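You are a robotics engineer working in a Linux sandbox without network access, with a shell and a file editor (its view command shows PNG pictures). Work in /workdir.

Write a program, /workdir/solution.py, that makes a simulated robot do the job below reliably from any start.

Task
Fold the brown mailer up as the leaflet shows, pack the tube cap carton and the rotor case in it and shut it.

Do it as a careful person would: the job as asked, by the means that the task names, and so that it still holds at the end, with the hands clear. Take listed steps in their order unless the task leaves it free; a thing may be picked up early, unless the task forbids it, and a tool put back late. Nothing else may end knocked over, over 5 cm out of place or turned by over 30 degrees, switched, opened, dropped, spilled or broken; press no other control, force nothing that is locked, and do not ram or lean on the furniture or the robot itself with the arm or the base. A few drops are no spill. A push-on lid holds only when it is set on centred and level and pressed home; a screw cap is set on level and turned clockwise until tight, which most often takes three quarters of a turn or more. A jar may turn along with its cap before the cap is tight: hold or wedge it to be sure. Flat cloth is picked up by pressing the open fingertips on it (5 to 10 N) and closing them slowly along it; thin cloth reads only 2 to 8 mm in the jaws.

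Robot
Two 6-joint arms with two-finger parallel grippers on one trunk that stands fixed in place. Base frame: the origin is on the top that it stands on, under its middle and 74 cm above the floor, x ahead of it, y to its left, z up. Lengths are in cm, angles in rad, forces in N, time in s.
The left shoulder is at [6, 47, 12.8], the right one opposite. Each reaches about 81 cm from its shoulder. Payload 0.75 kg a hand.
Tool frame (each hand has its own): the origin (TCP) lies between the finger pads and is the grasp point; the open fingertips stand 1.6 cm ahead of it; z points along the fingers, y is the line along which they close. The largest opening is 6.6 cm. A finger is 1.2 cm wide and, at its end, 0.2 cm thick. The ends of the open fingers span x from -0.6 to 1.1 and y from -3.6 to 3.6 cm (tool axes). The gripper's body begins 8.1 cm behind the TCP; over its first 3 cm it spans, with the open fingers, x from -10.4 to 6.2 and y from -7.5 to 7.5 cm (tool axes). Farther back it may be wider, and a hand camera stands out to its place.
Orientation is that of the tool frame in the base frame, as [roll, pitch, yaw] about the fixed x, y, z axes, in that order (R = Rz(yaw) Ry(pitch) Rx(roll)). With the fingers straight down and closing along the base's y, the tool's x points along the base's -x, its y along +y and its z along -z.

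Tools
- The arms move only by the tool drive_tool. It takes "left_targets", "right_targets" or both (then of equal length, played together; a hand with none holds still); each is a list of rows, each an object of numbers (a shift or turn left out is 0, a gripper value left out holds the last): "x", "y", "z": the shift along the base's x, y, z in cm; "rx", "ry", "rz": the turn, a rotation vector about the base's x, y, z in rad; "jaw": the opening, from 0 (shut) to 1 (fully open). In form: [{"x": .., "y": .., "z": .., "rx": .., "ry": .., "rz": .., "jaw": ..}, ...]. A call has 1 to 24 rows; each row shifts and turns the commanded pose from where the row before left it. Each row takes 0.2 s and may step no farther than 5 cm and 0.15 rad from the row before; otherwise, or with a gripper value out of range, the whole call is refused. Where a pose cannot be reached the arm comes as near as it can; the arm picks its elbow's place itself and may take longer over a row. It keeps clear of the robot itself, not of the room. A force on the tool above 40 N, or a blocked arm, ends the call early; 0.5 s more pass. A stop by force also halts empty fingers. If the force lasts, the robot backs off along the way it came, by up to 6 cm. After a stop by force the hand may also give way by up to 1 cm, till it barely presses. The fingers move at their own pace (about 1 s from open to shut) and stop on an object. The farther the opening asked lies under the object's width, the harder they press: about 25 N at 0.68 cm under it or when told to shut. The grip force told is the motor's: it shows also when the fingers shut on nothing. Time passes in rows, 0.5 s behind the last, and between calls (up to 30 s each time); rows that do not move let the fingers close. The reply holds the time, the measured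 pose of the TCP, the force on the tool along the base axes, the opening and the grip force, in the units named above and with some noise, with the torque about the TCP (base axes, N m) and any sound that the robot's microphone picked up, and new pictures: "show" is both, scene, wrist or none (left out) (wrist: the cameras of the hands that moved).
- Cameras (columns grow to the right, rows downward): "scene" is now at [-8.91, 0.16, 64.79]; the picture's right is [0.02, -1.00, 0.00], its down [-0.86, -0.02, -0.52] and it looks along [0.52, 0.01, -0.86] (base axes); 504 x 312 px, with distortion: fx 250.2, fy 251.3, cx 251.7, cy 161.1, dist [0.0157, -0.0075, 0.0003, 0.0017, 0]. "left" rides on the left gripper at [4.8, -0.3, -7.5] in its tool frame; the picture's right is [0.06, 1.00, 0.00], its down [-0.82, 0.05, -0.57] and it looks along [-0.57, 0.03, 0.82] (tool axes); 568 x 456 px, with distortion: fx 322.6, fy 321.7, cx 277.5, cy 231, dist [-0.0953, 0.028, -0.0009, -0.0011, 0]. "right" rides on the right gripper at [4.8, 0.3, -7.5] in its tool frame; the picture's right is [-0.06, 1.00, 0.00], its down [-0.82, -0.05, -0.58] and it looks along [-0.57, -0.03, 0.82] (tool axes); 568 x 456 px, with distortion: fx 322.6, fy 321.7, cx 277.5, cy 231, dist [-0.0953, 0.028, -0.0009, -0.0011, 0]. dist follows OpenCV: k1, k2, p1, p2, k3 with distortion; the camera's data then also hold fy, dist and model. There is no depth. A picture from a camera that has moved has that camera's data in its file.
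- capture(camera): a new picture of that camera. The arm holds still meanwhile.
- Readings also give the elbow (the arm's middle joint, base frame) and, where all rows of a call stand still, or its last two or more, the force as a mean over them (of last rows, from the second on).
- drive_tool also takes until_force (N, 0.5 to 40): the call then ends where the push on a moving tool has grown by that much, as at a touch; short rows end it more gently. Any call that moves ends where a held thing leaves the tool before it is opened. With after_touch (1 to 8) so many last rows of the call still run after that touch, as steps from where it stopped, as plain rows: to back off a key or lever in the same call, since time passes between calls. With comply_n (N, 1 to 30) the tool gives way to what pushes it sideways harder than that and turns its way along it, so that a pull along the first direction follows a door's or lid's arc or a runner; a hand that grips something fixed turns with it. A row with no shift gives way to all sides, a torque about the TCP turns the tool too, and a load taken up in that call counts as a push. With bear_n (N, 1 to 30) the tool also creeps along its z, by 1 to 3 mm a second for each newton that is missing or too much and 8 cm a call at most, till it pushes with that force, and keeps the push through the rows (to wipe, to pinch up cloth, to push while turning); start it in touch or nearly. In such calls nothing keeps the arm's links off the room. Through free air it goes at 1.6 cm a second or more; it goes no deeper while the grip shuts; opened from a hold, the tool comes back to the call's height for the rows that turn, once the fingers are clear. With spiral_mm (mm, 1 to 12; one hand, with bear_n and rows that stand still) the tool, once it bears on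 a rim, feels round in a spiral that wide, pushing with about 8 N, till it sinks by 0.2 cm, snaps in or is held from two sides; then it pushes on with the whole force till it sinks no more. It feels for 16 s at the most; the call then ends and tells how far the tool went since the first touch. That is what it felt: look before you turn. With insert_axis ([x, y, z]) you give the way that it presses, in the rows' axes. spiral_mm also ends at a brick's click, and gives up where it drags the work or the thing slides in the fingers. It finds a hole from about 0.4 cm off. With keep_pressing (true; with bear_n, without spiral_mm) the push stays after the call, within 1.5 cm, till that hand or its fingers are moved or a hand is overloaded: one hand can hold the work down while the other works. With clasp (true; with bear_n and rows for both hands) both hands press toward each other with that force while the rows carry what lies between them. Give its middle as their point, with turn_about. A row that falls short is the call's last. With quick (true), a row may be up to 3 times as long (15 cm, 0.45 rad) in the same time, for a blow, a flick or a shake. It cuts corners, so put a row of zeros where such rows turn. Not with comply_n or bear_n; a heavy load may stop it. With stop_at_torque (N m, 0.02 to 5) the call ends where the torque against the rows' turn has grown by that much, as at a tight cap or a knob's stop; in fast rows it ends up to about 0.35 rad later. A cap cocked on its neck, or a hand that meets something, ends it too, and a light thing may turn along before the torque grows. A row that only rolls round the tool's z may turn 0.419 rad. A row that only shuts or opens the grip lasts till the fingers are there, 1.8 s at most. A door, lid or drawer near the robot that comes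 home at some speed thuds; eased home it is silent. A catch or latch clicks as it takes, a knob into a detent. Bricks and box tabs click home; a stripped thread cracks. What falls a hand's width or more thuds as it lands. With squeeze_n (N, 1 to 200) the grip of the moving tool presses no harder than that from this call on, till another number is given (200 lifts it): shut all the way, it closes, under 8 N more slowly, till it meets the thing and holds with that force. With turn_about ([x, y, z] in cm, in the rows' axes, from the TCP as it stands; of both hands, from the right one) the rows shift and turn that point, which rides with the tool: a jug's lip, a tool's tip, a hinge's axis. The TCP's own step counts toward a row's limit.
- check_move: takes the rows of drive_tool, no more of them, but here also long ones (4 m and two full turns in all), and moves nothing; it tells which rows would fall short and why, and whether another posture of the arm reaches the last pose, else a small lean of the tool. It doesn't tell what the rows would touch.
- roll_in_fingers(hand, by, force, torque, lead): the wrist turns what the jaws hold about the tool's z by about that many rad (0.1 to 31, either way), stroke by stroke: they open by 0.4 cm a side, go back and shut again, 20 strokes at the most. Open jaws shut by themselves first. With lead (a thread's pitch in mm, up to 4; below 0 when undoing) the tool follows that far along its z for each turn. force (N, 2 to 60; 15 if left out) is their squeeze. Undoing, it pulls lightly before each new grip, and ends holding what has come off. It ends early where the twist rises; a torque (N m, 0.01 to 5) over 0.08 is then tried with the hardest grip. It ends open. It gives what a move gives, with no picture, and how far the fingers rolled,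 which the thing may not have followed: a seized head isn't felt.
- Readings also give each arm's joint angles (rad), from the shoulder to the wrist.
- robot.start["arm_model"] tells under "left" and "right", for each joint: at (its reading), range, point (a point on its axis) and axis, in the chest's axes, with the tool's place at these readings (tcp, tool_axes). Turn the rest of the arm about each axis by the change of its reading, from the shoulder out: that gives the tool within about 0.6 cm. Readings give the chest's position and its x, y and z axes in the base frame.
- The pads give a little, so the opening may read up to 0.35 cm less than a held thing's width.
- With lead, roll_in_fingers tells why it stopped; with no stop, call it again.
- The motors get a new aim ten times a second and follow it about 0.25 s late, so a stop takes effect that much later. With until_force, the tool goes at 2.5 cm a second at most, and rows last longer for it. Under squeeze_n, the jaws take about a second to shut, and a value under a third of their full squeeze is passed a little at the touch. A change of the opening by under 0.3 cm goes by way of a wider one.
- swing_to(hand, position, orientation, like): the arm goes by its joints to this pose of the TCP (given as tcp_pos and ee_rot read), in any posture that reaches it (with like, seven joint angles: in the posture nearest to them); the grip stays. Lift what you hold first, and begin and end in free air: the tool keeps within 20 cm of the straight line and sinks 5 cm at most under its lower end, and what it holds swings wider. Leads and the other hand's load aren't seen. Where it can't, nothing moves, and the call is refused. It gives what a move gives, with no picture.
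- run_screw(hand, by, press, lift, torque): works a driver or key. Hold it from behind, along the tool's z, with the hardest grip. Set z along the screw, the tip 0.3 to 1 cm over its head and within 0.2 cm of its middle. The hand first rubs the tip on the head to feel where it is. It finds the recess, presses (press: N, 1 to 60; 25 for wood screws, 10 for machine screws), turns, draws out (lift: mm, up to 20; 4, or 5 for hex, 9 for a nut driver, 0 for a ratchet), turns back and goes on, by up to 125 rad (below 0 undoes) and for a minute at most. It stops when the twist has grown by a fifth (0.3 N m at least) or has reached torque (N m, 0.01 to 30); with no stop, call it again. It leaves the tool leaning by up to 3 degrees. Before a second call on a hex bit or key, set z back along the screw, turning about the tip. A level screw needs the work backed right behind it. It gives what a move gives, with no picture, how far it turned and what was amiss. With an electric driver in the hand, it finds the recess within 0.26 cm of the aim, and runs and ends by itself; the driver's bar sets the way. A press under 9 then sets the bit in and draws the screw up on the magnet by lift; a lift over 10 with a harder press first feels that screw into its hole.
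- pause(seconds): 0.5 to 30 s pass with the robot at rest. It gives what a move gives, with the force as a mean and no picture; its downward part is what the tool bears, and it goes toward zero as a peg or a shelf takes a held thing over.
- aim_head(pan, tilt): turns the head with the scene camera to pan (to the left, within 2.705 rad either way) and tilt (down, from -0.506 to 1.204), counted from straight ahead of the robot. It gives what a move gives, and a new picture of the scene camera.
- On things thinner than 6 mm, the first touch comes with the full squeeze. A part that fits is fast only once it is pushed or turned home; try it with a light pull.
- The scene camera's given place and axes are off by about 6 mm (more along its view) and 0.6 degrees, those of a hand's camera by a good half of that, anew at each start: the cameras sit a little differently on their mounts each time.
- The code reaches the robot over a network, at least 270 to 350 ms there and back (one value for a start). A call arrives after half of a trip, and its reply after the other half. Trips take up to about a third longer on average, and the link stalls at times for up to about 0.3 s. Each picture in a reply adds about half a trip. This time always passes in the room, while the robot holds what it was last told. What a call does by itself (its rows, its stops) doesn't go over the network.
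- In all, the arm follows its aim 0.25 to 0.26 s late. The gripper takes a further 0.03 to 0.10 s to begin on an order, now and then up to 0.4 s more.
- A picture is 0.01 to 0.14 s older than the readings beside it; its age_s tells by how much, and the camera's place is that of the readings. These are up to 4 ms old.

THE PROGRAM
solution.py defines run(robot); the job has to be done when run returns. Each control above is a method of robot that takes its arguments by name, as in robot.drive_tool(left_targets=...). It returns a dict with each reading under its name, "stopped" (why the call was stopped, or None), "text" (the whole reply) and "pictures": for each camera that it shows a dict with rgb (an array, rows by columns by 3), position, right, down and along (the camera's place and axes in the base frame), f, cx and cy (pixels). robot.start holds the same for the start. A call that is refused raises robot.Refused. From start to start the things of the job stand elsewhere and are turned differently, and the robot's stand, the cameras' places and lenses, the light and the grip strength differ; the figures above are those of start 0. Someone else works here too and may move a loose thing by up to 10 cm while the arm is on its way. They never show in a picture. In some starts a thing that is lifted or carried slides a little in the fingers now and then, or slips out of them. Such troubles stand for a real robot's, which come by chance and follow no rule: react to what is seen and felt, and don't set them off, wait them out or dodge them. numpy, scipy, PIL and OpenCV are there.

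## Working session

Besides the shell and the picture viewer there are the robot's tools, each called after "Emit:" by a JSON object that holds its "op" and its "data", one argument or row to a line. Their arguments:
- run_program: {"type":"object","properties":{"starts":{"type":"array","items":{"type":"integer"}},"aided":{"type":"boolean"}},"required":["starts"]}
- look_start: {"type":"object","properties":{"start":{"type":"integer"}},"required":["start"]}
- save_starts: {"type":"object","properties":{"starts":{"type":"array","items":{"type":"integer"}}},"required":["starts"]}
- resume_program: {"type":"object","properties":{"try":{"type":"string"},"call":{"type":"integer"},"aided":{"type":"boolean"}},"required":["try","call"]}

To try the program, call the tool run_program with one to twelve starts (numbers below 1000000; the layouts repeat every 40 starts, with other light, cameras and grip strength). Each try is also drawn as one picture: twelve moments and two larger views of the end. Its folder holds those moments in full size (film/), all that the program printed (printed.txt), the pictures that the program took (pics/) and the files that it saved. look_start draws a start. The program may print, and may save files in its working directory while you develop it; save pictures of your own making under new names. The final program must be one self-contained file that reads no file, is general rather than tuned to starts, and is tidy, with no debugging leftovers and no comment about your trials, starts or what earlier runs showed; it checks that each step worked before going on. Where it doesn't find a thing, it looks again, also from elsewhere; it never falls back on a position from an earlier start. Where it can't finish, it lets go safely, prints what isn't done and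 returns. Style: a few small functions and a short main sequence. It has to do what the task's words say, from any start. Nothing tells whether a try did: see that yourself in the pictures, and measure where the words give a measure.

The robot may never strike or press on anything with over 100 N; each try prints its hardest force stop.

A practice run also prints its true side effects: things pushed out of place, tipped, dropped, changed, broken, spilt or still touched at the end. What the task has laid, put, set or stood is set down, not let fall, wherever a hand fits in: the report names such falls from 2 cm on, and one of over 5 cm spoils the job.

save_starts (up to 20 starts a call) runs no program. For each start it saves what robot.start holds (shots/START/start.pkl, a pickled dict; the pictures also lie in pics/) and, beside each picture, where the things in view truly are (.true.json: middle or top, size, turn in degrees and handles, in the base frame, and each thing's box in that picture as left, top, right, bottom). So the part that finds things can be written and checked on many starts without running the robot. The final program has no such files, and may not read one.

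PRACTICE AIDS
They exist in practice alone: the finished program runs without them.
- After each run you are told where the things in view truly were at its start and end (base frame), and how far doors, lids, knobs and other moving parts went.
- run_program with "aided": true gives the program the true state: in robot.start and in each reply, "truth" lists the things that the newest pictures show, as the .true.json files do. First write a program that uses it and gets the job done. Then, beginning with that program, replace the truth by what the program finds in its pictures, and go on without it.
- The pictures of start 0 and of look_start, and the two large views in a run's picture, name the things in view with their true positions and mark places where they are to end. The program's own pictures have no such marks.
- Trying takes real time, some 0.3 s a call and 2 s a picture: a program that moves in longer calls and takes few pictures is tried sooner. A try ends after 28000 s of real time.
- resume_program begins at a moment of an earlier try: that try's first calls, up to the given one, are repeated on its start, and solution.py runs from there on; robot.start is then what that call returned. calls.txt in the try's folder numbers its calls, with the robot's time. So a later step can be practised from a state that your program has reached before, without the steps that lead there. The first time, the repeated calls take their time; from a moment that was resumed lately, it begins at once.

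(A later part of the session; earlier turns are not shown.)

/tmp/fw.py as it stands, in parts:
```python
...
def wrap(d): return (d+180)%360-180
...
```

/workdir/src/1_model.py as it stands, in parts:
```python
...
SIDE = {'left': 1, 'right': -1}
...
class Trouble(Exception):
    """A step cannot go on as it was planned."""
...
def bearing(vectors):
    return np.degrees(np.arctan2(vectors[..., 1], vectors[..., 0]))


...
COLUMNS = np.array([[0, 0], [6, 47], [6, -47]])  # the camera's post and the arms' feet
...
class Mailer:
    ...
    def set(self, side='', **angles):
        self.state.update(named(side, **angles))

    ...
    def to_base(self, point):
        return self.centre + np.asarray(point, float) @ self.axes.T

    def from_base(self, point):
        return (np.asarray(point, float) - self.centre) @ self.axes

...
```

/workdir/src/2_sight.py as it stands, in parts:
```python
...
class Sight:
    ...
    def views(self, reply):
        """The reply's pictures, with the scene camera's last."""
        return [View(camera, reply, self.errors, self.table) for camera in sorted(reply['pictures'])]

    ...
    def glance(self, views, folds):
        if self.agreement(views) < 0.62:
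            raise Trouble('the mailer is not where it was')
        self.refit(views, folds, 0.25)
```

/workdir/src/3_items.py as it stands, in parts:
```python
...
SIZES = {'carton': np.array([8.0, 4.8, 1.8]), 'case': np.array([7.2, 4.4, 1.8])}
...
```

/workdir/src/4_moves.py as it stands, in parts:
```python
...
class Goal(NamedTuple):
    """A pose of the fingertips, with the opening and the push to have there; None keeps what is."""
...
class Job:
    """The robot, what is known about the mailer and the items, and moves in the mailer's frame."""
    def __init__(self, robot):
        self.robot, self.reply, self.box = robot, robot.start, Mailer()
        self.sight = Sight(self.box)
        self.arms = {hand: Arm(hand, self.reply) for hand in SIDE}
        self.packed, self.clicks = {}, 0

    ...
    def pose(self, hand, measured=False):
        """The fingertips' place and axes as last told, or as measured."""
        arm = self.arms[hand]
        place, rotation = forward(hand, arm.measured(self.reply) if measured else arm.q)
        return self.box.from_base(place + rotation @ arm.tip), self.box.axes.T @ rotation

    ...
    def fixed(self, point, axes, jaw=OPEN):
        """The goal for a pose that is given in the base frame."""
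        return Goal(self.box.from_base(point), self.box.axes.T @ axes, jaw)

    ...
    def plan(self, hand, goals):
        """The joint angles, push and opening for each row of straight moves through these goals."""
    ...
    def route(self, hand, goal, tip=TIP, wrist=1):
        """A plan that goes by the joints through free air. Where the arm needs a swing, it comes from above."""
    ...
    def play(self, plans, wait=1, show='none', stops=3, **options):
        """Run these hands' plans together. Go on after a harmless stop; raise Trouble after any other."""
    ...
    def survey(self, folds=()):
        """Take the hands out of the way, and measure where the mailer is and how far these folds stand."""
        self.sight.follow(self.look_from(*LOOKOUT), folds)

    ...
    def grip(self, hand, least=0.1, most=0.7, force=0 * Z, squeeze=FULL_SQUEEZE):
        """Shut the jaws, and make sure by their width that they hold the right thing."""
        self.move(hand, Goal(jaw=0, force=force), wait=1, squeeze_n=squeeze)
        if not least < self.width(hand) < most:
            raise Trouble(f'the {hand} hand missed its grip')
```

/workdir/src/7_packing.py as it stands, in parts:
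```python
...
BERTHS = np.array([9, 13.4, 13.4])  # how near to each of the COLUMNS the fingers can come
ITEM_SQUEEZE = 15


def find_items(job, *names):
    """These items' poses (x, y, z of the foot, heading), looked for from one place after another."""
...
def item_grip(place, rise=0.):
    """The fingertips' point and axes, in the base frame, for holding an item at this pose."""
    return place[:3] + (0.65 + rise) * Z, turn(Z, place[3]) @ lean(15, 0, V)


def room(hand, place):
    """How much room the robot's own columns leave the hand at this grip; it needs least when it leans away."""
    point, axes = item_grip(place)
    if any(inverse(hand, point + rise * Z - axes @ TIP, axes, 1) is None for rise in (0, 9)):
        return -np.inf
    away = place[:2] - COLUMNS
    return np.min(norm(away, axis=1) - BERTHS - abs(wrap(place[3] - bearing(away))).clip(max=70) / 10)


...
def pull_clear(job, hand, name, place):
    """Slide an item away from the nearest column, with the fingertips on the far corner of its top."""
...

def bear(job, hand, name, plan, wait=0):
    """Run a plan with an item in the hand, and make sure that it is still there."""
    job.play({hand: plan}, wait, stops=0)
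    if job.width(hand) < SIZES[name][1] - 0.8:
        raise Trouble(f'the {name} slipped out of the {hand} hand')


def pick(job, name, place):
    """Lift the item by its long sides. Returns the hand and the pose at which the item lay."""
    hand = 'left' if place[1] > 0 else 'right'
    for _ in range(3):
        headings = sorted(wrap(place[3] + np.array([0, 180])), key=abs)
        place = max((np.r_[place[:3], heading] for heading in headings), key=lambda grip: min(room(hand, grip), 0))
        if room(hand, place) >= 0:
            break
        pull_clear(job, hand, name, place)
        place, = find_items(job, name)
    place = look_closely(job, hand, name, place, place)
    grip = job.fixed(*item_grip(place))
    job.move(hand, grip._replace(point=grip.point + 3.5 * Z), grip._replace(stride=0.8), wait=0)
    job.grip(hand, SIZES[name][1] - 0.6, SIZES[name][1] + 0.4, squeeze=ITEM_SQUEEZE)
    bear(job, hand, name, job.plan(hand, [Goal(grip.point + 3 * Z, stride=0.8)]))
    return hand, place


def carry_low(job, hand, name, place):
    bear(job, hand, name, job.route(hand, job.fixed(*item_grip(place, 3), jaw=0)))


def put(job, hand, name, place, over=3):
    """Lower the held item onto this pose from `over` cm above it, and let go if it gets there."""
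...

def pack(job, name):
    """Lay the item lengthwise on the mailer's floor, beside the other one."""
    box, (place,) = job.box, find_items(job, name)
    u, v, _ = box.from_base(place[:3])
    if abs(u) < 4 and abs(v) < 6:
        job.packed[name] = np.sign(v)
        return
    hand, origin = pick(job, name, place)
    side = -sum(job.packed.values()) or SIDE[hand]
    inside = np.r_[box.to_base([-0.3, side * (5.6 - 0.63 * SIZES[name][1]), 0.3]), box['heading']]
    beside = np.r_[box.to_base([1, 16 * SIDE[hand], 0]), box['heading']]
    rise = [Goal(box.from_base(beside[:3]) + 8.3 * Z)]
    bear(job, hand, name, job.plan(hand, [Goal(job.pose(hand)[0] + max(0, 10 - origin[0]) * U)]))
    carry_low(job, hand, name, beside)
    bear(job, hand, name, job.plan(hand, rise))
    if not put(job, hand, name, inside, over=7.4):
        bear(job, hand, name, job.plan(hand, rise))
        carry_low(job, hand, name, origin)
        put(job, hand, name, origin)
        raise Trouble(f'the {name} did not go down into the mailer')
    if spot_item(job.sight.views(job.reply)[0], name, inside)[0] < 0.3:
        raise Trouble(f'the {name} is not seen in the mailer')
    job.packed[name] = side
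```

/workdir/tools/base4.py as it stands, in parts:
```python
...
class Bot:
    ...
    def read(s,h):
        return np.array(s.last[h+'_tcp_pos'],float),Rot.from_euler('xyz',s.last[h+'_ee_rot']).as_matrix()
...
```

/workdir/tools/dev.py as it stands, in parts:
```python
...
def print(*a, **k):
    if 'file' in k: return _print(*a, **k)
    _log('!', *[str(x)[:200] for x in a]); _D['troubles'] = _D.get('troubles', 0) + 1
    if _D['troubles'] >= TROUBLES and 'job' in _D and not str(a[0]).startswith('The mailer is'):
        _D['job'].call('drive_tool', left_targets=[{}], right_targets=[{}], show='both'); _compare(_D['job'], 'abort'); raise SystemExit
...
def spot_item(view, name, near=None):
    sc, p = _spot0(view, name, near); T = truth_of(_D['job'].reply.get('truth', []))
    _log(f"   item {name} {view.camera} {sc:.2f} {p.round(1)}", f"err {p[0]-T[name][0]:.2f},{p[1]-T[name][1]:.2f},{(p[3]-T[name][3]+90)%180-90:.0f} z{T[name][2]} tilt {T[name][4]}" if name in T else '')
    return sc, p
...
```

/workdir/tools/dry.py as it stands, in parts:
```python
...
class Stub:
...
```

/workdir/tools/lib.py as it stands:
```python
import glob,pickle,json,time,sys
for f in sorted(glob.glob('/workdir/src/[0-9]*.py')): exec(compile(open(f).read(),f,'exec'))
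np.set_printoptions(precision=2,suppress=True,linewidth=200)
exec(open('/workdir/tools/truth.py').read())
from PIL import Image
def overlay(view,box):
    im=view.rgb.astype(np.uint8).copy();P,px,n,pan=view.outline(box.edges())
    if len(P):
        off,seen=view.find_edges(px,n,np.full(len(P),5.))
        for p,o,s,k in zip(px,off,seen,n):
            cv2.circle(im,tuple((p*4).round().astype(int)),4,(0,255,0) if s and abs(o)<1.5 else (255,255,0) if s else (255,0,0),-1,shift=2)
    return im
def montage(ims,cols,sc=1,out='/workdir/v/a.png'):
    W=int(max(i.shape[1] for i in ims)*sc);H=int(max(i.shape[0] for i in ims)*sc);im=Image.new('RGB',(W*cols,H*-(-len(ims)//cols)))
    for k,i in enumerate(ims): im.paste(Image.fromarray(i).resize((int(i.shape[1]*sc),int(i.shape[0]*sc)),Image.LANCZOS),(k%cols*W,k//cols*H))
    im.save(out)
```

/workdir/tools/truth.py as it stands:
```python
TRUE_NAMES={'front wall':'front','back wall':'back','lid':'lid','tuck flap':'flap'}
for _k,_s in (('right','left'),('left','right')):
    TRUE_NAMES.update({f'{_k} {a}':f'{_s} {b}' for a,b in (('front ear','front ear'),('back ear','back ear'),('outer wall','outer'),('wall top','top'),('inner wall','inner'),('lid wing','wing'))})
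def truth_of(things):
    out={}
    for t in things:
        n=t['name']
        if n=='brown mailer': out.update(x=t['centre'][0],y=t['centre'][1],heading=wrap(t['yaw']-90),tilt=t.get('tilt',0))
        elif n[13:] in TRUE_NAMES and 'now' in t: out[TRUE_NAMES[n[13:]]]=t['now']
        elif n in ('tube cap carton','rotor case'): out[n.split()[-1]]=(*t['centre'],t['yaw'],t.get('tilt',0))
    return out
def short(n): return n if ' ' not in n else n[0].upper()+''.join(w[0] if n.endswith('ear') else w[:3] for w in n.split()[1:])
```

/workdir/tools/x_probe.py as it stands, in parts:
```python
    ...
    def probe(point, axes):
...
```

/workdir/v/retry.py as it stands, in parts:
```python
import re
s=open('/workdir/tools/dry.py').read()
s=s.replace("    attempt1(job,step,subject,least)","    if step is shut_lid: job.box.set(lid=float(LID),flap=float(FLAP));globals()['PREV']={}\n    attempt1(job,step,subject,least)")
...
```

View /workdir/v/a.png

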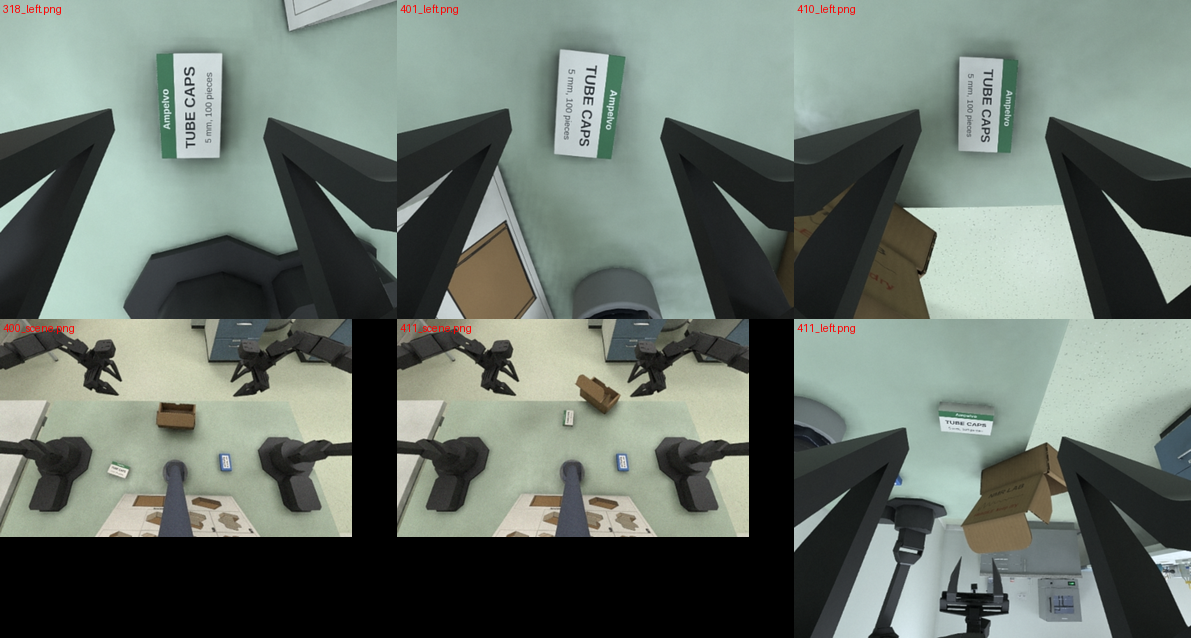

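```bash
cd /workdir && cat tools/dry.py; cat tools/x_probe.py | head -n 40
```

```text
"""kinematic dry run of src/*: dry.py [layout] [-v] [dx,dy,dheading offset from the station]"""
exec(open('/workdir/tools/lib.py').read())
from scipy.spatial import cKDTree
def hand_points(w):
    g=lambda x,y,z,n:np.stack(np.meshgrid(*[np.linspace(a,b,k) for (a,b),k in zip((x,y,z),n)]),-1).reshape(-1,3)
    f=np.array([(x*(.6+.29*d),s*(w/2+y*(.2+.36*d)),1.6-d) for d in np.arange(0,7.7,.5) for x in (-1,0,1) for y in (0,1) for s in (-1,1)])
    body=np.vstack([g((-3,3),(-7.5,7.5),(-11.1,-8.1),(5,11,3)),g((3,6.2),(-2.2,2.2),(-10.5,-7.5),(3,4,3)),g((-12,-3),(-2.5,2.5),(-15,-10),(7,4,4)),g((-3,3),(-3,3),(-22,-11),(3,3,6))])
    return f,body
def panel_dist(box,name,X):
    R,t=box.place(name);L=(box.from_base(X)-t)@R;a=PANELS[name][2];d=np.roll(a,-1,0)-a
    r=L[:,None,:2]-a;k=np.clip((r*d).sum(-1)/(d*d).sum(-1),0,1);e=norm(r-k[...,None]*d,axis=-1).min(1)
    ins=(((a[:,1]>L[:,1,None])!=(a[:,1]+d[:,1]>L[:,1,None]))&(r[...,0]<d[:,0]*r[...,1]/(d[:,1]+1e-12))).sum(1)%2==1
    return np.hypot(np.where(ins,0,e),L[:,2]-.15)-.15
args=[a for a in sys.argv[1:] if a[0]!='-' or ',' in a];FAST='-f' in sys.argv
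class Stub:
    class Refused(Exception): pass
    def __init__(s,start): s.start=start;s.t=0;s.calls=0;s.q={h:read_joints(start,h) for h in SIDE};s.w=dict.fromkeys(SIDE,6.6)
    def reply(s):
        r=dict(s.start);r.update(t=s.t,stopped=None,text='heard: click',pictures={});s.calls+=1
        for h,q in s.q.items():
            p,R=forward(h,q);r[h+'_tcp_pos']=p;r[h+'_ee_rot']=Rotation.from_matrix(R).as_euler('xyz');r[h+'_joint angles']=np.insert(q,2,0);r[h+'_grip_width']=max(s.w[h],HELD[h])
        return r
    def aim_head(s,**k): return s.reply()
    def swing_to(s,hand,position,orientation,like):
        q=np.delete(like,2);P=np.array([forward(hand,x)[0] for x in np.linspace(s.q[hand],q,20)]);sink=min(P[0,2],P[-1,2])-P[:,2].min();off=norm(np.cross(P-P[0],unit(P[-1]-P[0]+1e-9)),axis=1).max();SWINGS.append((hand,s.q[hand],q,sink,off));print('SWING sinks',sink,'off',off) if sink>3 or off>16 else None;check({hand:[(x,0,s.w[hand]) for x in np.linspace(s.q[hand],q,20)]},'swing');s.q[hand]=q;s.t+=3;return s.reply()
    def drive_tool(s,**kw):
        for h in SIDE:
            if h+'_targets' in kw: n=len(kw[h+'_targets']);s.q[h]=JOB.arms[h].q;s.w[h]=JOB.arms[h].jaw
        s.t+=.2*n+.9;return s.reply()
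SWINGS=[];HELD=dict.fromkeys(SIDE,.25);PREV={}
def pts(h,q,w):
    p,R=forward(h,q);return [x@R.T+p for x in hand_points(max(w,HELD[h]))]
def check(plans,tag=''):
    global PREV
    A0,A1=PREV or dict(JOB.box.state),dict(JOB.box.state);PREV=A1;g=Mailer();names=[];f=sys._getframe(1)
    while f:
        if f.f_code.co_name not in ('play','move','play2','attempt','run','<module>','call','swing_to','route','<dictcomp>','<genexpr>','grip2','one'): names.append(f'{f.f_code.co_name}:{f.f_lineno}')
        f=f.f_back
    if len(plans)==1 and A0!=A1 and not FAST:
        o=OTHER[list(plans)[0]];plans={**plans,o:[(stub.q[o],0,stub.w[o])]*len(plans[OTHER[o]])}
    for h,P in plans.items():
        m={};o=OTHER[h]
        for i,(q,F,w) in enumerate(P):
            k=(i+1)/len(P);g.state={n:A0[n]+(A1[n]-A0[n])*k for n in A1};fi,body=pts(h,q,w);W=np.vstack([fi,body])
            c={'table':body[:,2].min(),'post':np.hypot(*W.T[:2]).min()-4.5,'base':norm(W[:,:2]-shoulder(h)[:2],axis=1).min()-6,'q5':abs(q[4])*4.5+9*(tag=='swing'),'lim':10*min((q-LIMITS[:,0]).min(),(LIMITS[:,1]-q).min())}
            if not FAST:
                qo,_,wo=plans[o][min(i,len(plans[o])-1)] if o in plans else (stub.q[o],0,stub.w[o])
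                c['hand']=cKDTree(np.vstack(pts(o,qo,wo))).query(W)[0].min()-.5
                for n in PANELS:
                    if g.on(n,*PANELS[n][2].mean(0))[2]>.5:
                        c['B:'+short(n)]=panel_dist(g,n,body).min()
                        if tag or names[0][:4] in ('appr','look','carr') and 'carry:' not in names[0]: c['f:'+short(n)]=panel_dist(g,n,fi).min()
            for n,x in c.items(): m[n]=min(m.get(n,99),x)
        bad={n:round(float(x),1) for n,x in m.items() if x<1}
        if bad or '-v' in sys.argv: print(f'{stub.t:.0f}',tag,'<'.join(names[:3]),h[0],str(bad).replace("'",''))
play1=Job.play
def play2(job,plans,*a,**k): check(plans);return play1(job,plans,*a,**k)
Job.play=play2
def grip2(job,hand,least=.1,most=.7,*a,**k):
    job.move(hand,Goal(jaw=0),wait=3);HELD[hand]=least+.9 if len(a)>1 else most-.45;job.reply=stub.reply()
Job.grip=grip2
row1=Arm.row
def row2(arm,q,F,jaw):
    if jaw>HELD[arm.hand]: HELD[arm.hand]=.25
    return row1(arm,q,F,jaw)
Arm.row=row2
Sight.views=lambda s,r:[None]
Sight.follow=Sight.glance=lambda *a:None
def cal(s,shots): list(shots);s.errors=np.zeros(30);JOB.box.set(x=T['x'],y=T['y'],heading=T['heading']);return True
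Sight.calibrate=cal
def spot_item(v,name,near=None): return 1,(np.array([*T[name][:2],0,T[name][3]]) if near is None else near)
put1=put
def put(job,hand,name,place,*a,**k):
    print('   put',name,T[name][:2],'->',place[:2]) if name not in job.packed and place[2]==0 else None
    T[name]=(*place[:3],place[3]);return put1(job,hand,name,place,*a,**k)
pull1=pull_clear
def pull_clear(job,hand,name,place):
    n=min(SIZES,key=lambda n:norm(np.array(T[n][:2])-place[:2]));a=unit(min(place[:2]-COLUMNS,key=norm));print('   pull',n,place[:2]);pull1(job,hand,name,place);T[n]=(*(place[:2]+5.5*a),0,T[n][3])
init1=Job.__init__
def init2(job,r):
    global JOB;JOB=job;init1(job,r)
Job.__init__=init2
attempt1=attempt
def attempt(job,step,subject,least):
    if '-q' not in sys.argv: print('==',step.__name__,subject,f'{stub.t:.0f}s',stub.calls)
    if len(args)>1:
        globals()['square_up']=globals()['make_room']=lambda *j:None;job.box.set(**dict(zip(('x','y','heading'),np.array([UPRIGHT_X if job.box['back']>45 else LIFTING_X if job.box['front']>61 else FLAT_X,0,0])+eval(args[1]))))
    if '-s' in sys.argv and step is crease_front_wall: raise SystemExit
    attempt1(job,step,subject,least)
for L in (eval(f'[{args[0]}]') if args else [37]):
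    start=pickle.load(open(f'/workdir/shots/{L}/start.pkl','rb'));T={}
    for c in ('left','right','scene'): T.update(truth_of(json.load(open(f'/workdir/shots/{L}/pics/000_{c}.true.json'))['things']))
    stub=Stub(start);PREV={};print('layout',L)
    try: run(stub)
    except SystemExit: pass
    if '-q' not in sys.argv: print(f'{stub.t:.0f}s',stub.calls,'calls')
SW=[('left', [0.7451159311939382, 0.25843880238841405, 1.3061123132419075, 0.0024116367540571973, 1.5924467268065503, 0.7395025110080466], [0.6, -0.41, 1.75, 0.4812911029098262, 1.1216620344587525, -1.1414680896100504]), ('right', [0.905724524929675, 0.27241114756923396, 1.284775566274599, 0.0006588042362418887, 1.5997102841987594, 0.9020853515965463], [0.6, -0.41, 1.75, 0.4812911029098262, 1.1216620344587525, -1.1414680896100504]), ('left', [0.5844322677176524, -0.25904582583235114, 2.019504768851199, 0.4812911029098262, 1.1216620344587525, -1.1414680896100504], [0.6, -0.41, 1.75, -0.7395801196252829, -0.2828511693973424, -1.1107338582260562]), ('left', [0.6514156263193334, -0.028549004555317697, 2.7629149605887138, -0.921080936493115, -1.2494318422148332, -0.4483499180987127], [0.6, -0.41, 1.75, 0.4812911029098262, 1.1216620344587525, -1.1414680896100504]), ('left', [0.5844322677176524, -0.25904582583235114, 2.019504768851199, 0.4812911029098262, 1.1216620344587525, -1.1414680896100504], [0.6, -0.41, 1.75, -0.5015306094029999, -0.3778745950309149, -0.10889831817466449]), ('left', [0.5404293670979837, -0.33817616651980564, 2.6214613476154836, -1.4815172940384846, -1.1436849477595223, 1.525002001585051], [0.6, -0.41, 1.75, 0.4812911029098262, 1.1216620344587525, -1.1414680896100504]), ('left', [0.5844322677176524, -0.25904582583235114, 2.019504768851199, 0.4812911029098262, 1.1216620344587525, -1.1414680896100504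], [0.6, -0.41, 1.75, 0.8775517966470768, -1.2439825248067549, -0.667021575272629]), ('left', [1.199532605443279, -0.46198046270186266, 2.732920160796138, -0.1314517185625124, -0.38146137327382496, -0.44536480747261376], [0.6, -0.41, 1.75, 0.4812911029098262, 1.1216620344587525, -1.1414680896100504]), ('right', [0.5844322677176524, -0.25904582583235114, 2.019504768851199, 0.4812911029098262, 1.1216620344587525, -1.1414680896100504], [0.6, -0.41, 1.75, 0.8775517966470768, -1.2439825248067549, -0.667021575272629]), ('right', [1.199532605443279, -0.4619804627018629, 2.732920160796138, -0.131451718562512, -0.38146137327382523, -0.4453648074726145], [0.6, -0.41, 1.75, 0.4812911029098262, 1.1216620344587525, -1.1414680896100504])]
def run(robot):
    job = Job(robot); _D['job']=job
    def rows_to(hand, stations):
        arm, plan = job.arms[hand], []
        for start, end in zip([arm.q] + stations, stations):
            poses = [forward(hand, q) for q in np.linspace(start, end, 21)]
            count = 1 + int(20 * max(max(norm(b[0] - a[0]) / 4, norm(rotvec(b[1] @ a[1].T)) / 0.13) for a, b in zip(poses, poses[1:])))
            plan += [(q, 0 * Z, 3) for q in np.linspace(start, end, count + 1)[1:]]
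        job.play({hand: plan})
    for hand, a, b in SW[2:]:
        a, b = np.array(a), np.array(b)
        try:
            job.swing(hand, np.r_[ARM_ALOFT, a[3:]]); rows_to(hand, [a + FOREARM_UP, a]); _log('  at', abs(read_joints(job.reply, hand) - a).max())
            job.swing(hand, b); _log('  SWING ok', hand, abs(read_joints(job.reply, hand) - b).max())
        except Trouble as t: _log('  SWING bad', hand, a, b, t)
    job.play({h: job.to_post(h, *LOOKOUT) for h in SIDE})
    hand = 'right'; q0 = job.arms[hand].q; out = []
    def probe(point, axes):
        qs = [inverse(hand, point + r * Z - axes @ TIP, axes, 1) for r in (9, 0)]
        if any(q is None for q in qs): return None
        poses = [forward(hand, q) for q in np.linspace(q0, qs[0], 4)] + [forward(hand, qs[1])]
        rows = [dict(zip(('x', 'y', 'z', 'rx', 'ry', 'rz'), np.r_[b[0] - a[0], rotvec(b[1] @ a[1].T)].tolist())) for a, b in zip(poses, poses[1:])]
        try: r = robot.check_move(right_targets=rows)
        except robot.Refused as e: return qs[1], 'REFUSED ' + str(e)
        if not out: _log(repr(r)[:1500])
        return qs[1], r['text']
    rng = np.random.default_rng(0); t0 = time.time()
    while len(out) < 900 and time.time() - t0 < 400:
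        if len(out) % 4 < 3: a, d = rng.uniform(10, 130), rng.uniform(10, 20); p = np.array([6 + d * cos(a), -47 + d * sin(a), 0.65])
        else: a, d = rng.uniform(-110, -20), rng.uniform(8, 18); p = np.array([d * cos(a), d * sin(a), 0.65])
        h, l = rng.uniform(-180, 180), rng.choice([-15, 0, 15, 15, 30])
        r = probe(p, turn(Z, h) @ lean(l, 0, V))
        if r: out.append((p, h, l, *r))
    pickle.dump(out, open('probe.pkl', 'wb'))
```

```bash
cd /workdir && cat > tools/drypack.py <<'EOF'
"""drypack.py [x,y,heading | N]: dry run of pack() alone from item poses; prints the least clearances"""
import sys,io,contextlib,re as _re
ARG=sys.argv[1];sys.argv=['x','','-q']
src=open('/workdir/tools/dry.py').read();exec(src[:src.index('for L in (eval')])
start=pickle.load(open('/workdir/shots/37/start.pkl','rb'))
def one_case(x,y,h,bx=26.1,by=-.6,bh=-3.5,name='carton'):
    global stub,PREV,T
    T={name:(x,y,0,h)};stub=Stub(start);job=Job(stub);b=job.box
    for s in SIDE: b.set(s,outer=90,top=90,inner=90,front_ear=90,back_ear=90,wing=95)
    b.set(x=bx,y=by,heading=bh,front=90,back=88,lid=-28,flap=65);PREV={};HELD.update(left=.25,right=.25)
    with contextlib.redirect_stdout(io.StringIO()): job.survey()
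    out=io.StringIO()
    with contextlib.redirect_stdout(out):
        try: pack(job,name)
        except Trouble as t: print('TROUBLE',t)
    return [l for l in out.getvalue().split('\n') if l and not _re.search(r'put1?:\d+<put',l)]
if ',' in ARG: print(*one_case(*eval(ARG)),sep='\n')
else:
    rng=np.random.default_rng(1);n=0
    while n<int(ARG):
        x,y,h=rng.uniform(0,34),rng.uniform(15,47)*rng.choice([-1,1]),rng.uniform(-180,180)
        if norm(np.array([x,y])-COLUMNS,axis=1).min()<14.5: continue
        n+=1;L=[l for l in one_case(x,y,h,25.5+rng.uniform(-1.5,1.5),rng.uniform(-1.5,1.5),rng.uniform(-6,6)) if _re.search('B:|f:|TROUBLE|lim|hand|post',l)]
        if L: print(f'{x:.0f},{y:.0f},{h:.0f}',*[l[:150] for l in L],sep='\n    ')
EOF
python3 tools/drypack.py 1.4,23.2,77 | cut -c1-220
python3 - <<'EOF'
exec(open('/workdir/tools/lib.py').read())
P=pickle.load(open(glob.glob('/workdir/runs/081*/probe.pkl')[0],'rb'))
for nm,c in (('foot',np.array([6,-47])),('post',np.zeros(2))):
    rows=[(norm(p[:2]-c),abs(wrap(h-bearing(p[:2]-c))),'short' in t and 'body' in t) for p,h,l,q,t in P if l==15 and norm(p[:2]-c)<21]
    for lo in range(0,180,20):
        r=[x for x in rows if lo<=x[1]<lo+20]
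        print(nm,lo,'bad up to',round(max([x[0] for x in r if x[2]],default=0),1),'ok from',round(min([x[0] for x in r if not x[2]],default=99),1),len(r))
EOF
```

```text
Traceback (most recent call last):
  File "/workdir/tools/drypack.py", line 4, in <module>
    src=open('/workdir/tools/dry.py').read();exec(src[:src.index('for L in (eval')])
                                             ~~~~^^^^^^^^^^^^^^^^^^^^^^^^^^^^^^^^^^^
  File "<string>", line 14, in <module>
IndexError: string index out of range
Traceback (most recent call last):
  File "<stdin>", line 2, in <module>
IndexError: list index out of range
```

```bash
cd /workdir && sed -i "s/sys.argv=\['x','','-q'\]/sys.argv=['x','-q']/" tools/drypack.py; python3 tools/drypack.py 1.4,23.2,77 | cut -c1-220; find . -name "probe.pkl"; ls runs/08[01]*; grep -l "check_move" runs/*/calls.txt
```

```text
21  bear:65<carry_low:89<pack:149 l {B:lid: -0.1, B:flap: -0.1, B:Lwin: -0.1}
./runs/072_start0/probe.pkl
./runs/067_start8/probe.pkl
runs/080_start74:
calls.txt
film
film.png
pics
printed.txt
solution.py

runs/081_start74:
calls.txt
film
film.png
pics
printed.txt
solution.py
runs/010_start10/calls.txt
runs/010_start37/calls.txt
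runs/067_start8/calls.txt
runs/072_start0/calls.txt
runs/080_start74/calls.txt
runs/081_start74/calls.txt
```

```bash
cd /workdir && timeout 500 python3 tools/drypack.py 120 | cut -c1-150 | head -n 50
python3 - <<'EOF'
exec(open('/workdir/tools/lib.py').read())
P=pickle.load(open('/workdir/runs/072_start0/probe.pkl','rb'))
for nm,c in (('foot',np.array([6,-47])),('post',np.zeros(2))):
    rows=[(norm(p[:2]-c),abs(wrap(h-bearing(p[:2]-c))),'body' in t) for p,h,l,q,t in P if l==15 and norm(p[:2]-c)<21]
    for lo in range(0,180,20):
        r=[x for x in rows if lo<=x[1]<lo+20]
        print(nm,lo,'bad up to',round(max([x[0] for x in r if x[2]],default=0),1),'ok from',round(min([x[0] for x in r if not x[2]],default=99),1),len(r))
print(P[0][-1][:300])
EOF
```

```text
foot 0 bad up to 12.4 ok from 12.3 27
foot 20 bad up to 14.1 ok from 14.5 29
foot 40 bad up to 16.9 ok from 15.8 21
foot 60 bad up to 16.6 ok from 16.2 25
foot 80 bad up to 16.8 ok from 17.1 30
foot 100 bad up to 18.2 ok from 18.4 38
foot 120 bad up to 18.7 ok from 18.6 35
foot 140 bad up to 19.0 ok from 18.6 23
foot 160 bad up to 19.5 ok from 99 28
post 0 bad up to 0 ok from 10.0 7
post 20 bad up to 0 ok from 8.3 13
post 40 bad up to 8.4 ok from 8.5 6
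post 60 bad up to 8.8 ok from 10.7 10
post 80 bad up to 9.2 ok from 10.7 8
post 100 bad up to 10.0 ok from 11.8 13
post 120 bad up to 10.6 ok from 12.4 7
post 140 bad up to 12.9 ok from 10.2 14
post 160 bad up to 15.5 ok from 17.1 13
right hand would fall short: row 4 (row 4: the arm would meet the robot's body; short by 8.5 cm and 0.0 rad; no clear posture reaches the last pose from here)Traceback (most recent call last):
  File "/workdir/tools/drypack.py", line 23, in <module>
    n+=1;L=[l for l in one_case(x,y,h,25.5+rng.uniform(-1.5,1.5),rng.uniform(-1.5,1.5),rng.uniform(-6,6)) if _re.search('B:|f:|TROUBLE|lim|hand|post',l)]
                       ~~~~~~~~^^^^^^^^^^^^^^^^^^^^^^^^^^^^^^^^^^^^^^^^^^^^^^^^^^^^^^^^^^^^^^^^^^^^^^^^^^
  File "/workdir/tools/drypack.py", line 14, in one_case
    try: pack(job,name)
         ~~~~^^^^^^^^^^
  File "/workdir/src/7_packing.py", line 143, in pack
    hand, origin = pick(job, name, place)
                   ~~~~^^^^^^^^^^^^^^^^^^
  File "/workdir/src/7_packing.py", line 78, in pick
    pull_clear(job, hand, name, place)
    ~~~~~~~~~~^^^^^^^^^^^^^^^^^^^^^^^^
  File "<string>", line 78, in pull_clear
  File "<string>", line 78, in <lambda>
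KeyError: 'case'
```

```bash
cd /workdir && sed -i "s/T={name:(x,y,0,h)};/T={name:(x,y,0,h),'case':(99,99,0,0)};/" tools/drypack.py && echo OLD && timeout 250 python3 tools/drypack.py 100 | cut -c1-130 | head -n 24
python3 - <<'EOF'
p='src/7_packing.py'; s=open(p).read()
def rep(old,new):
    global s
    assert old in s, old
    s=s.replace(old,new)
rep("""ITEM_SQUEEZE = 15
""","""TURNING_PLACE = np.array([17, 27, 0, 0])  # where the left hand can turn clear of the COLUMNS and the open lid
ITEM_SQUEEZE = 15
""")
rep("""    return np.min(norm(away, axis=1) - BERTHS - abs(wrap(place[3] - bearing(away))).clip(max=70) / 10)
""","""    extra = np.interp(abs(wrap(place[3] - bearing(away))), [0, 70, 140, 180], [0, 7, 7, 20])
    return np.min(norm(away, axis=1) - BERTHS - extra)
""")
rep("""    for _ in range(3):
        headings = sorted(wrap(place[3] + np.array([0, 180])), key=abs)
        place = max((np.r_[place[:3], heading] for heading in headings), key=lambda grip: min(room(hand, grip), 0))
        if room(hand, place) >= 0:
            break
        pull_clear(job, hand, name, place)
        place, = find_items(job, name)
""","""
    def merit(grip):
        failures = sum(norm((grip - tried) * [1, 1, 0, 0.1]) < 2 for tried in job.grips)
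        return min(room(hand, grip), 0), -(failures // 2), -abs(grip[3])

    for _ in range(3):
        place = max((np.r_[place[:3], wrap(place[3] + half)] for half in (0, 180)), key=merit)
        if room(hand, place) >= 0:
            break
        pull_clear(job, hand, name, place)
        place, = find_items(job, name)
    job.grips.append(place)
""")
rep("""def bear(job, hand, name, plan, wait=0):
    \"\"\"Run a plan with an item in the hand, and make sure that it is still there.\"\"\"
    job.play({hand: plan}, wait, stops=0)
""","""def bear(job, hand, name, plan, wait=0, show='none'):
    \"\"\"Run a plan with an item in the hand, and make sure that it is still there.\"\"\"
    job.play({hand: plan}, wait, show, stops=0)
""")
s=s[:s.index("def pack(job, name):")]+'''def stow(job, name, place):
    """Lay the item lengthwise on the mailer's floor, beside the other one. Returns where it is then seen."""
    hand, origin = pick(job, name, place)
    box, s = job.box, SIDE[hand]
    side = -sum(job.packed.values()) or s
    inside = np.r_[box.to_base([-0.3, side * (5.6 - 0.63 * SIZES[name][1]), 0.3]), box['heading']]
    beside = np.r_[box.to_base([1, 16 * s, 0]), box['heading']]
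    rise = [Goal(box.from_base(beside[:3]) + 8.3 * Z)]
    bear(job, hand, name, job.plan(hand, [Goal(job.pose(hand)[0] + max(0, 10 - origin[0]) * U)]))
    carry_low(job, hand, name, TURNING_PLACE * [1, s, 1, 1])
    bear(job, hand, name, [*job.route(hand, job.fixed(*item_grip(beside, 3), jaw=0))], 1, 'scene')
    job.sight.glance(job.sight.views(job.reply), [])
    bear(job, hand, name, job.plan(hand, rise))
    if not put(job, hand, name, inside, over=7.4):
        bear(job, hand, name, job.plan(hand, rise))
        carry_low(job, hand, name, TURNING_PLACE * [1, s, 1, 1])
        put(job, hand, name, TURNING_PLACE * [1, s, 1, 1])
        raise Trouble(f'the {name} did not go down into the mailer')
    score, place = spot_item(job.sight.views(job.reply)[0], name, inside)
    if score < 0.3:
        raise Trouble(f'the {name} is not seen in the mailer')
    return place


def lies_in(box, place):
    return np.all(abs(box.from_base(place[:3])[:2]) < [4, 6])


def pack(job, name):
    """Put the item into the mailer, and make sure that it lies where the mailer then stands."""
    place, = find_items(job, name)
    if not lies_in(job.box, place):
        place = stow(job, name, place)
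        job.survey()
    if not lies_in(job.box, place):
        raise Trouble(f'the {name} lies outside the mailer')
    job.packed[name] = np.sign(job.box.from_base(place[:3])[1])
'''
rep("""    bear(job, hand, name, [*job.route(hand, job.fixed(*item_grip(beside, 3), jaw=0))], 1, 'scene')
""","""    carry_low(job, hand, name, beside, show='scene')
""")
rep("""def carry_low(job, hand, name, place):
    bear(job, hand, name, job.route(hand, job.fixed(*item_grip(place, 3), jaw=0)))
""","""def carry_low(job, hand, name, place, show='none'):
    bear(job, hand, name, job.route(hand, job.fixed(*item_grip(place, 3), jaw=0)), show=show)
""")
rep("""    box, s = job.box, SIDE[hand]
    side =""","""    box, s = job.box, SIDE[hand]
    aside, side = TURNING_PLACE * [1, s, 1, 1],""")
s=s.replace("carry_low(job, hand, name, TURNING_PLACE * [1, s, 1, 1])","carry_low(job, hand, name, aside)").replace("put(job, hand, name, TURNING_PLACE * [1, s, 1, 1])","put(job, hand, name, aside)")
open(p,'w').write(s)
p='src/4_moves.py'; s=open(p).read()
rep("self.packed, self.clicks = {}, 0","self.packed, self.grips, self.clicks = {}, [], 0")
open(p,'w').write(s)
EOF
echo NEW; python3 tools/drypack.py 1.4,23.2,73 | cut -c1-200;  timeout 280 python3 tools/drypack.py 100 | cut -c1-130 | head -n 24
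```

```text
OLD
1,32,-158
    21  look_from:164<find_items:14<pick:79 l {post: 0.0}
13,15,-28
    10  look_closely:40<pick:80<pack:143 l {f:lid: 0.3, B:flap: 0.9, f:flap: 0.4, f:Lwin: 0.8}
    14  pick:82<pack:143<one_case:14 l {B:lid: -0.1, B:flap: -0.1, B:Lwin: -0.0}
    16  pick:83<pack:143<one_case:14 l {B:lid: 0.0, B:Lwin: 0.4}
    18  bear:65<pick:84<pack:143 l {B:lid: -0.1, B:flap: -0.0, B:Lwin: -0.1}
    19  bear:65<pack:148<one_case:14 l {B:lid: -0.1, B:flap: 0.1, B:Lwin: -0.1}
    20  bear:65<carry_low:89<pack:149 l {B:lid: 0.0, B:flap: -0.1, B:Lwin: -0.1}
17,-16,-2
    10  look_closely:40<pick:80<pack:143 r {B:flap: 0.9}
    14  pick:82<pack:143<one_case:14 r {B:lid: -0.1, B:flap: -0.0, B:Rwin: -0.1}
    17  pick:83<pack:143<one_case:14 r {B:lid: 0.1, B:Rwin: -0.1}
    18  bear:65<pick:84<pack:143 r {B:lid: -0.1, B:flap: -0.0, B:Rwin: -0.1}
    20  bear:65<pack:148<one_case:14 r {B:lid: 0.2, B:flap: -0.0, B:Rwin: -0.1}
    21  bear:65<carry_low:89<pack:149 r {B:Rwin: -0.1}
1,-29,-8
    21  look_from:164<find_items:14<pick:79 r {post: -1.8}
5,-16,-111
    19  bear:65<pack:148<one_case:14 r {B:lid: -0.1, B:flap: 0.1, B:Rwin: 0.9}
    20  bear:65<carry_low:89<pack:149 r {B:lid: -0.1, B:flap: -0.1, B:Rwin: -0.1}
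21,-16,67
    13  pick:82<pack:143<one_case:14 r {B:lid: 0.8, B:Rwin: 0.6}
    15  pick:83<pack:143<one_case:14 r {B:lid: 0.8, B:Rwin: 0.6}
NEW
   pull carton [ 1.4 23.2]
10  look_closely:42<pull_clear:58<pull_clear:78 l {base: -0.7}
17  pull_clear:60<pull_clear:78<pick:84 l {base: -4.4}
22  release:22<pull_clear:62<pull_clear:78 l {base: -4.4}
24  look_from:164<find_items:15<pick:85 l {base: -3.4}
1,32,-158
    21  look_from:164<find_items:15<pick:85 l {post: 0.0}
13,15,-28
    10  look_closely:42<pick:87<stow:145 l {f:lid: 0.3, B:flap: 0.9, f:flap: 0.4, f:Lwin: 0.8}
    14  pick:89<stow:145<pack:175 l {B:lid: -0.1, B:flap: -0.1, B:Lwin: -0.0}
    16  pick:90<stow:145<pack:175 l {B:lid: 0.0, B:Lwin: 0.4}
    18  bear:67<pick:91<stow:145 l {B:lid: -0.1, B:flap: -0.0, B:Lwin: -0.1}
    19  bear:67<stow:151<pack:175 l {B:lid: -0.1, B:flap: 0.1, B:Lwin: -0.1}
17,-16,-2
    10  look_closely:42<pick:87<stow:145 r {B:flap: 0.9}
    14  pick:89<stow:145<pack:175 r {B:lid: -0.1, B:flap: -0.0, B:Rwin: -0.1}
    17  pick:90<stow:145<pack:175 r {B:lid: 0.1, B:Rwin: -0.1}
    18  bear:67<pick:91<stow:145 r {B:lid: -0.1, B:flap: -0.0, B:Rwin: -0.1}
    20  bear:67<stow:151<pack:175 r {B:lid: 0.2, B:flap: -0.0, B:Rwin: -0.1}
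1,-29,-8
    21  look_from:164<find_items:15<pick:85 r {post: -1.8}
21,-16,67
    13  pick:89<stow:145<pack:175 r {B:lid: 0.8, B:Rwin: 0.6}
    15  pick:90<stow:145<pack:175 r {B:lid: 0.8, B:Rwin: 0.6}
    17  bear:67<pick:91<stow:145 r {B:Rwin: 0.7}
    19  bear:67<stow:151<pack:175 r {B:Rwin: 0.9}
16,-18,47
    13  pick:89<stow:145<pack:175 r {B:lid: 0.3, B:flap: 0.5, B:Rwin: -0.1}
    16  pick:90<stow:145<pack:175 r {B:Rwin: -0.1}
```

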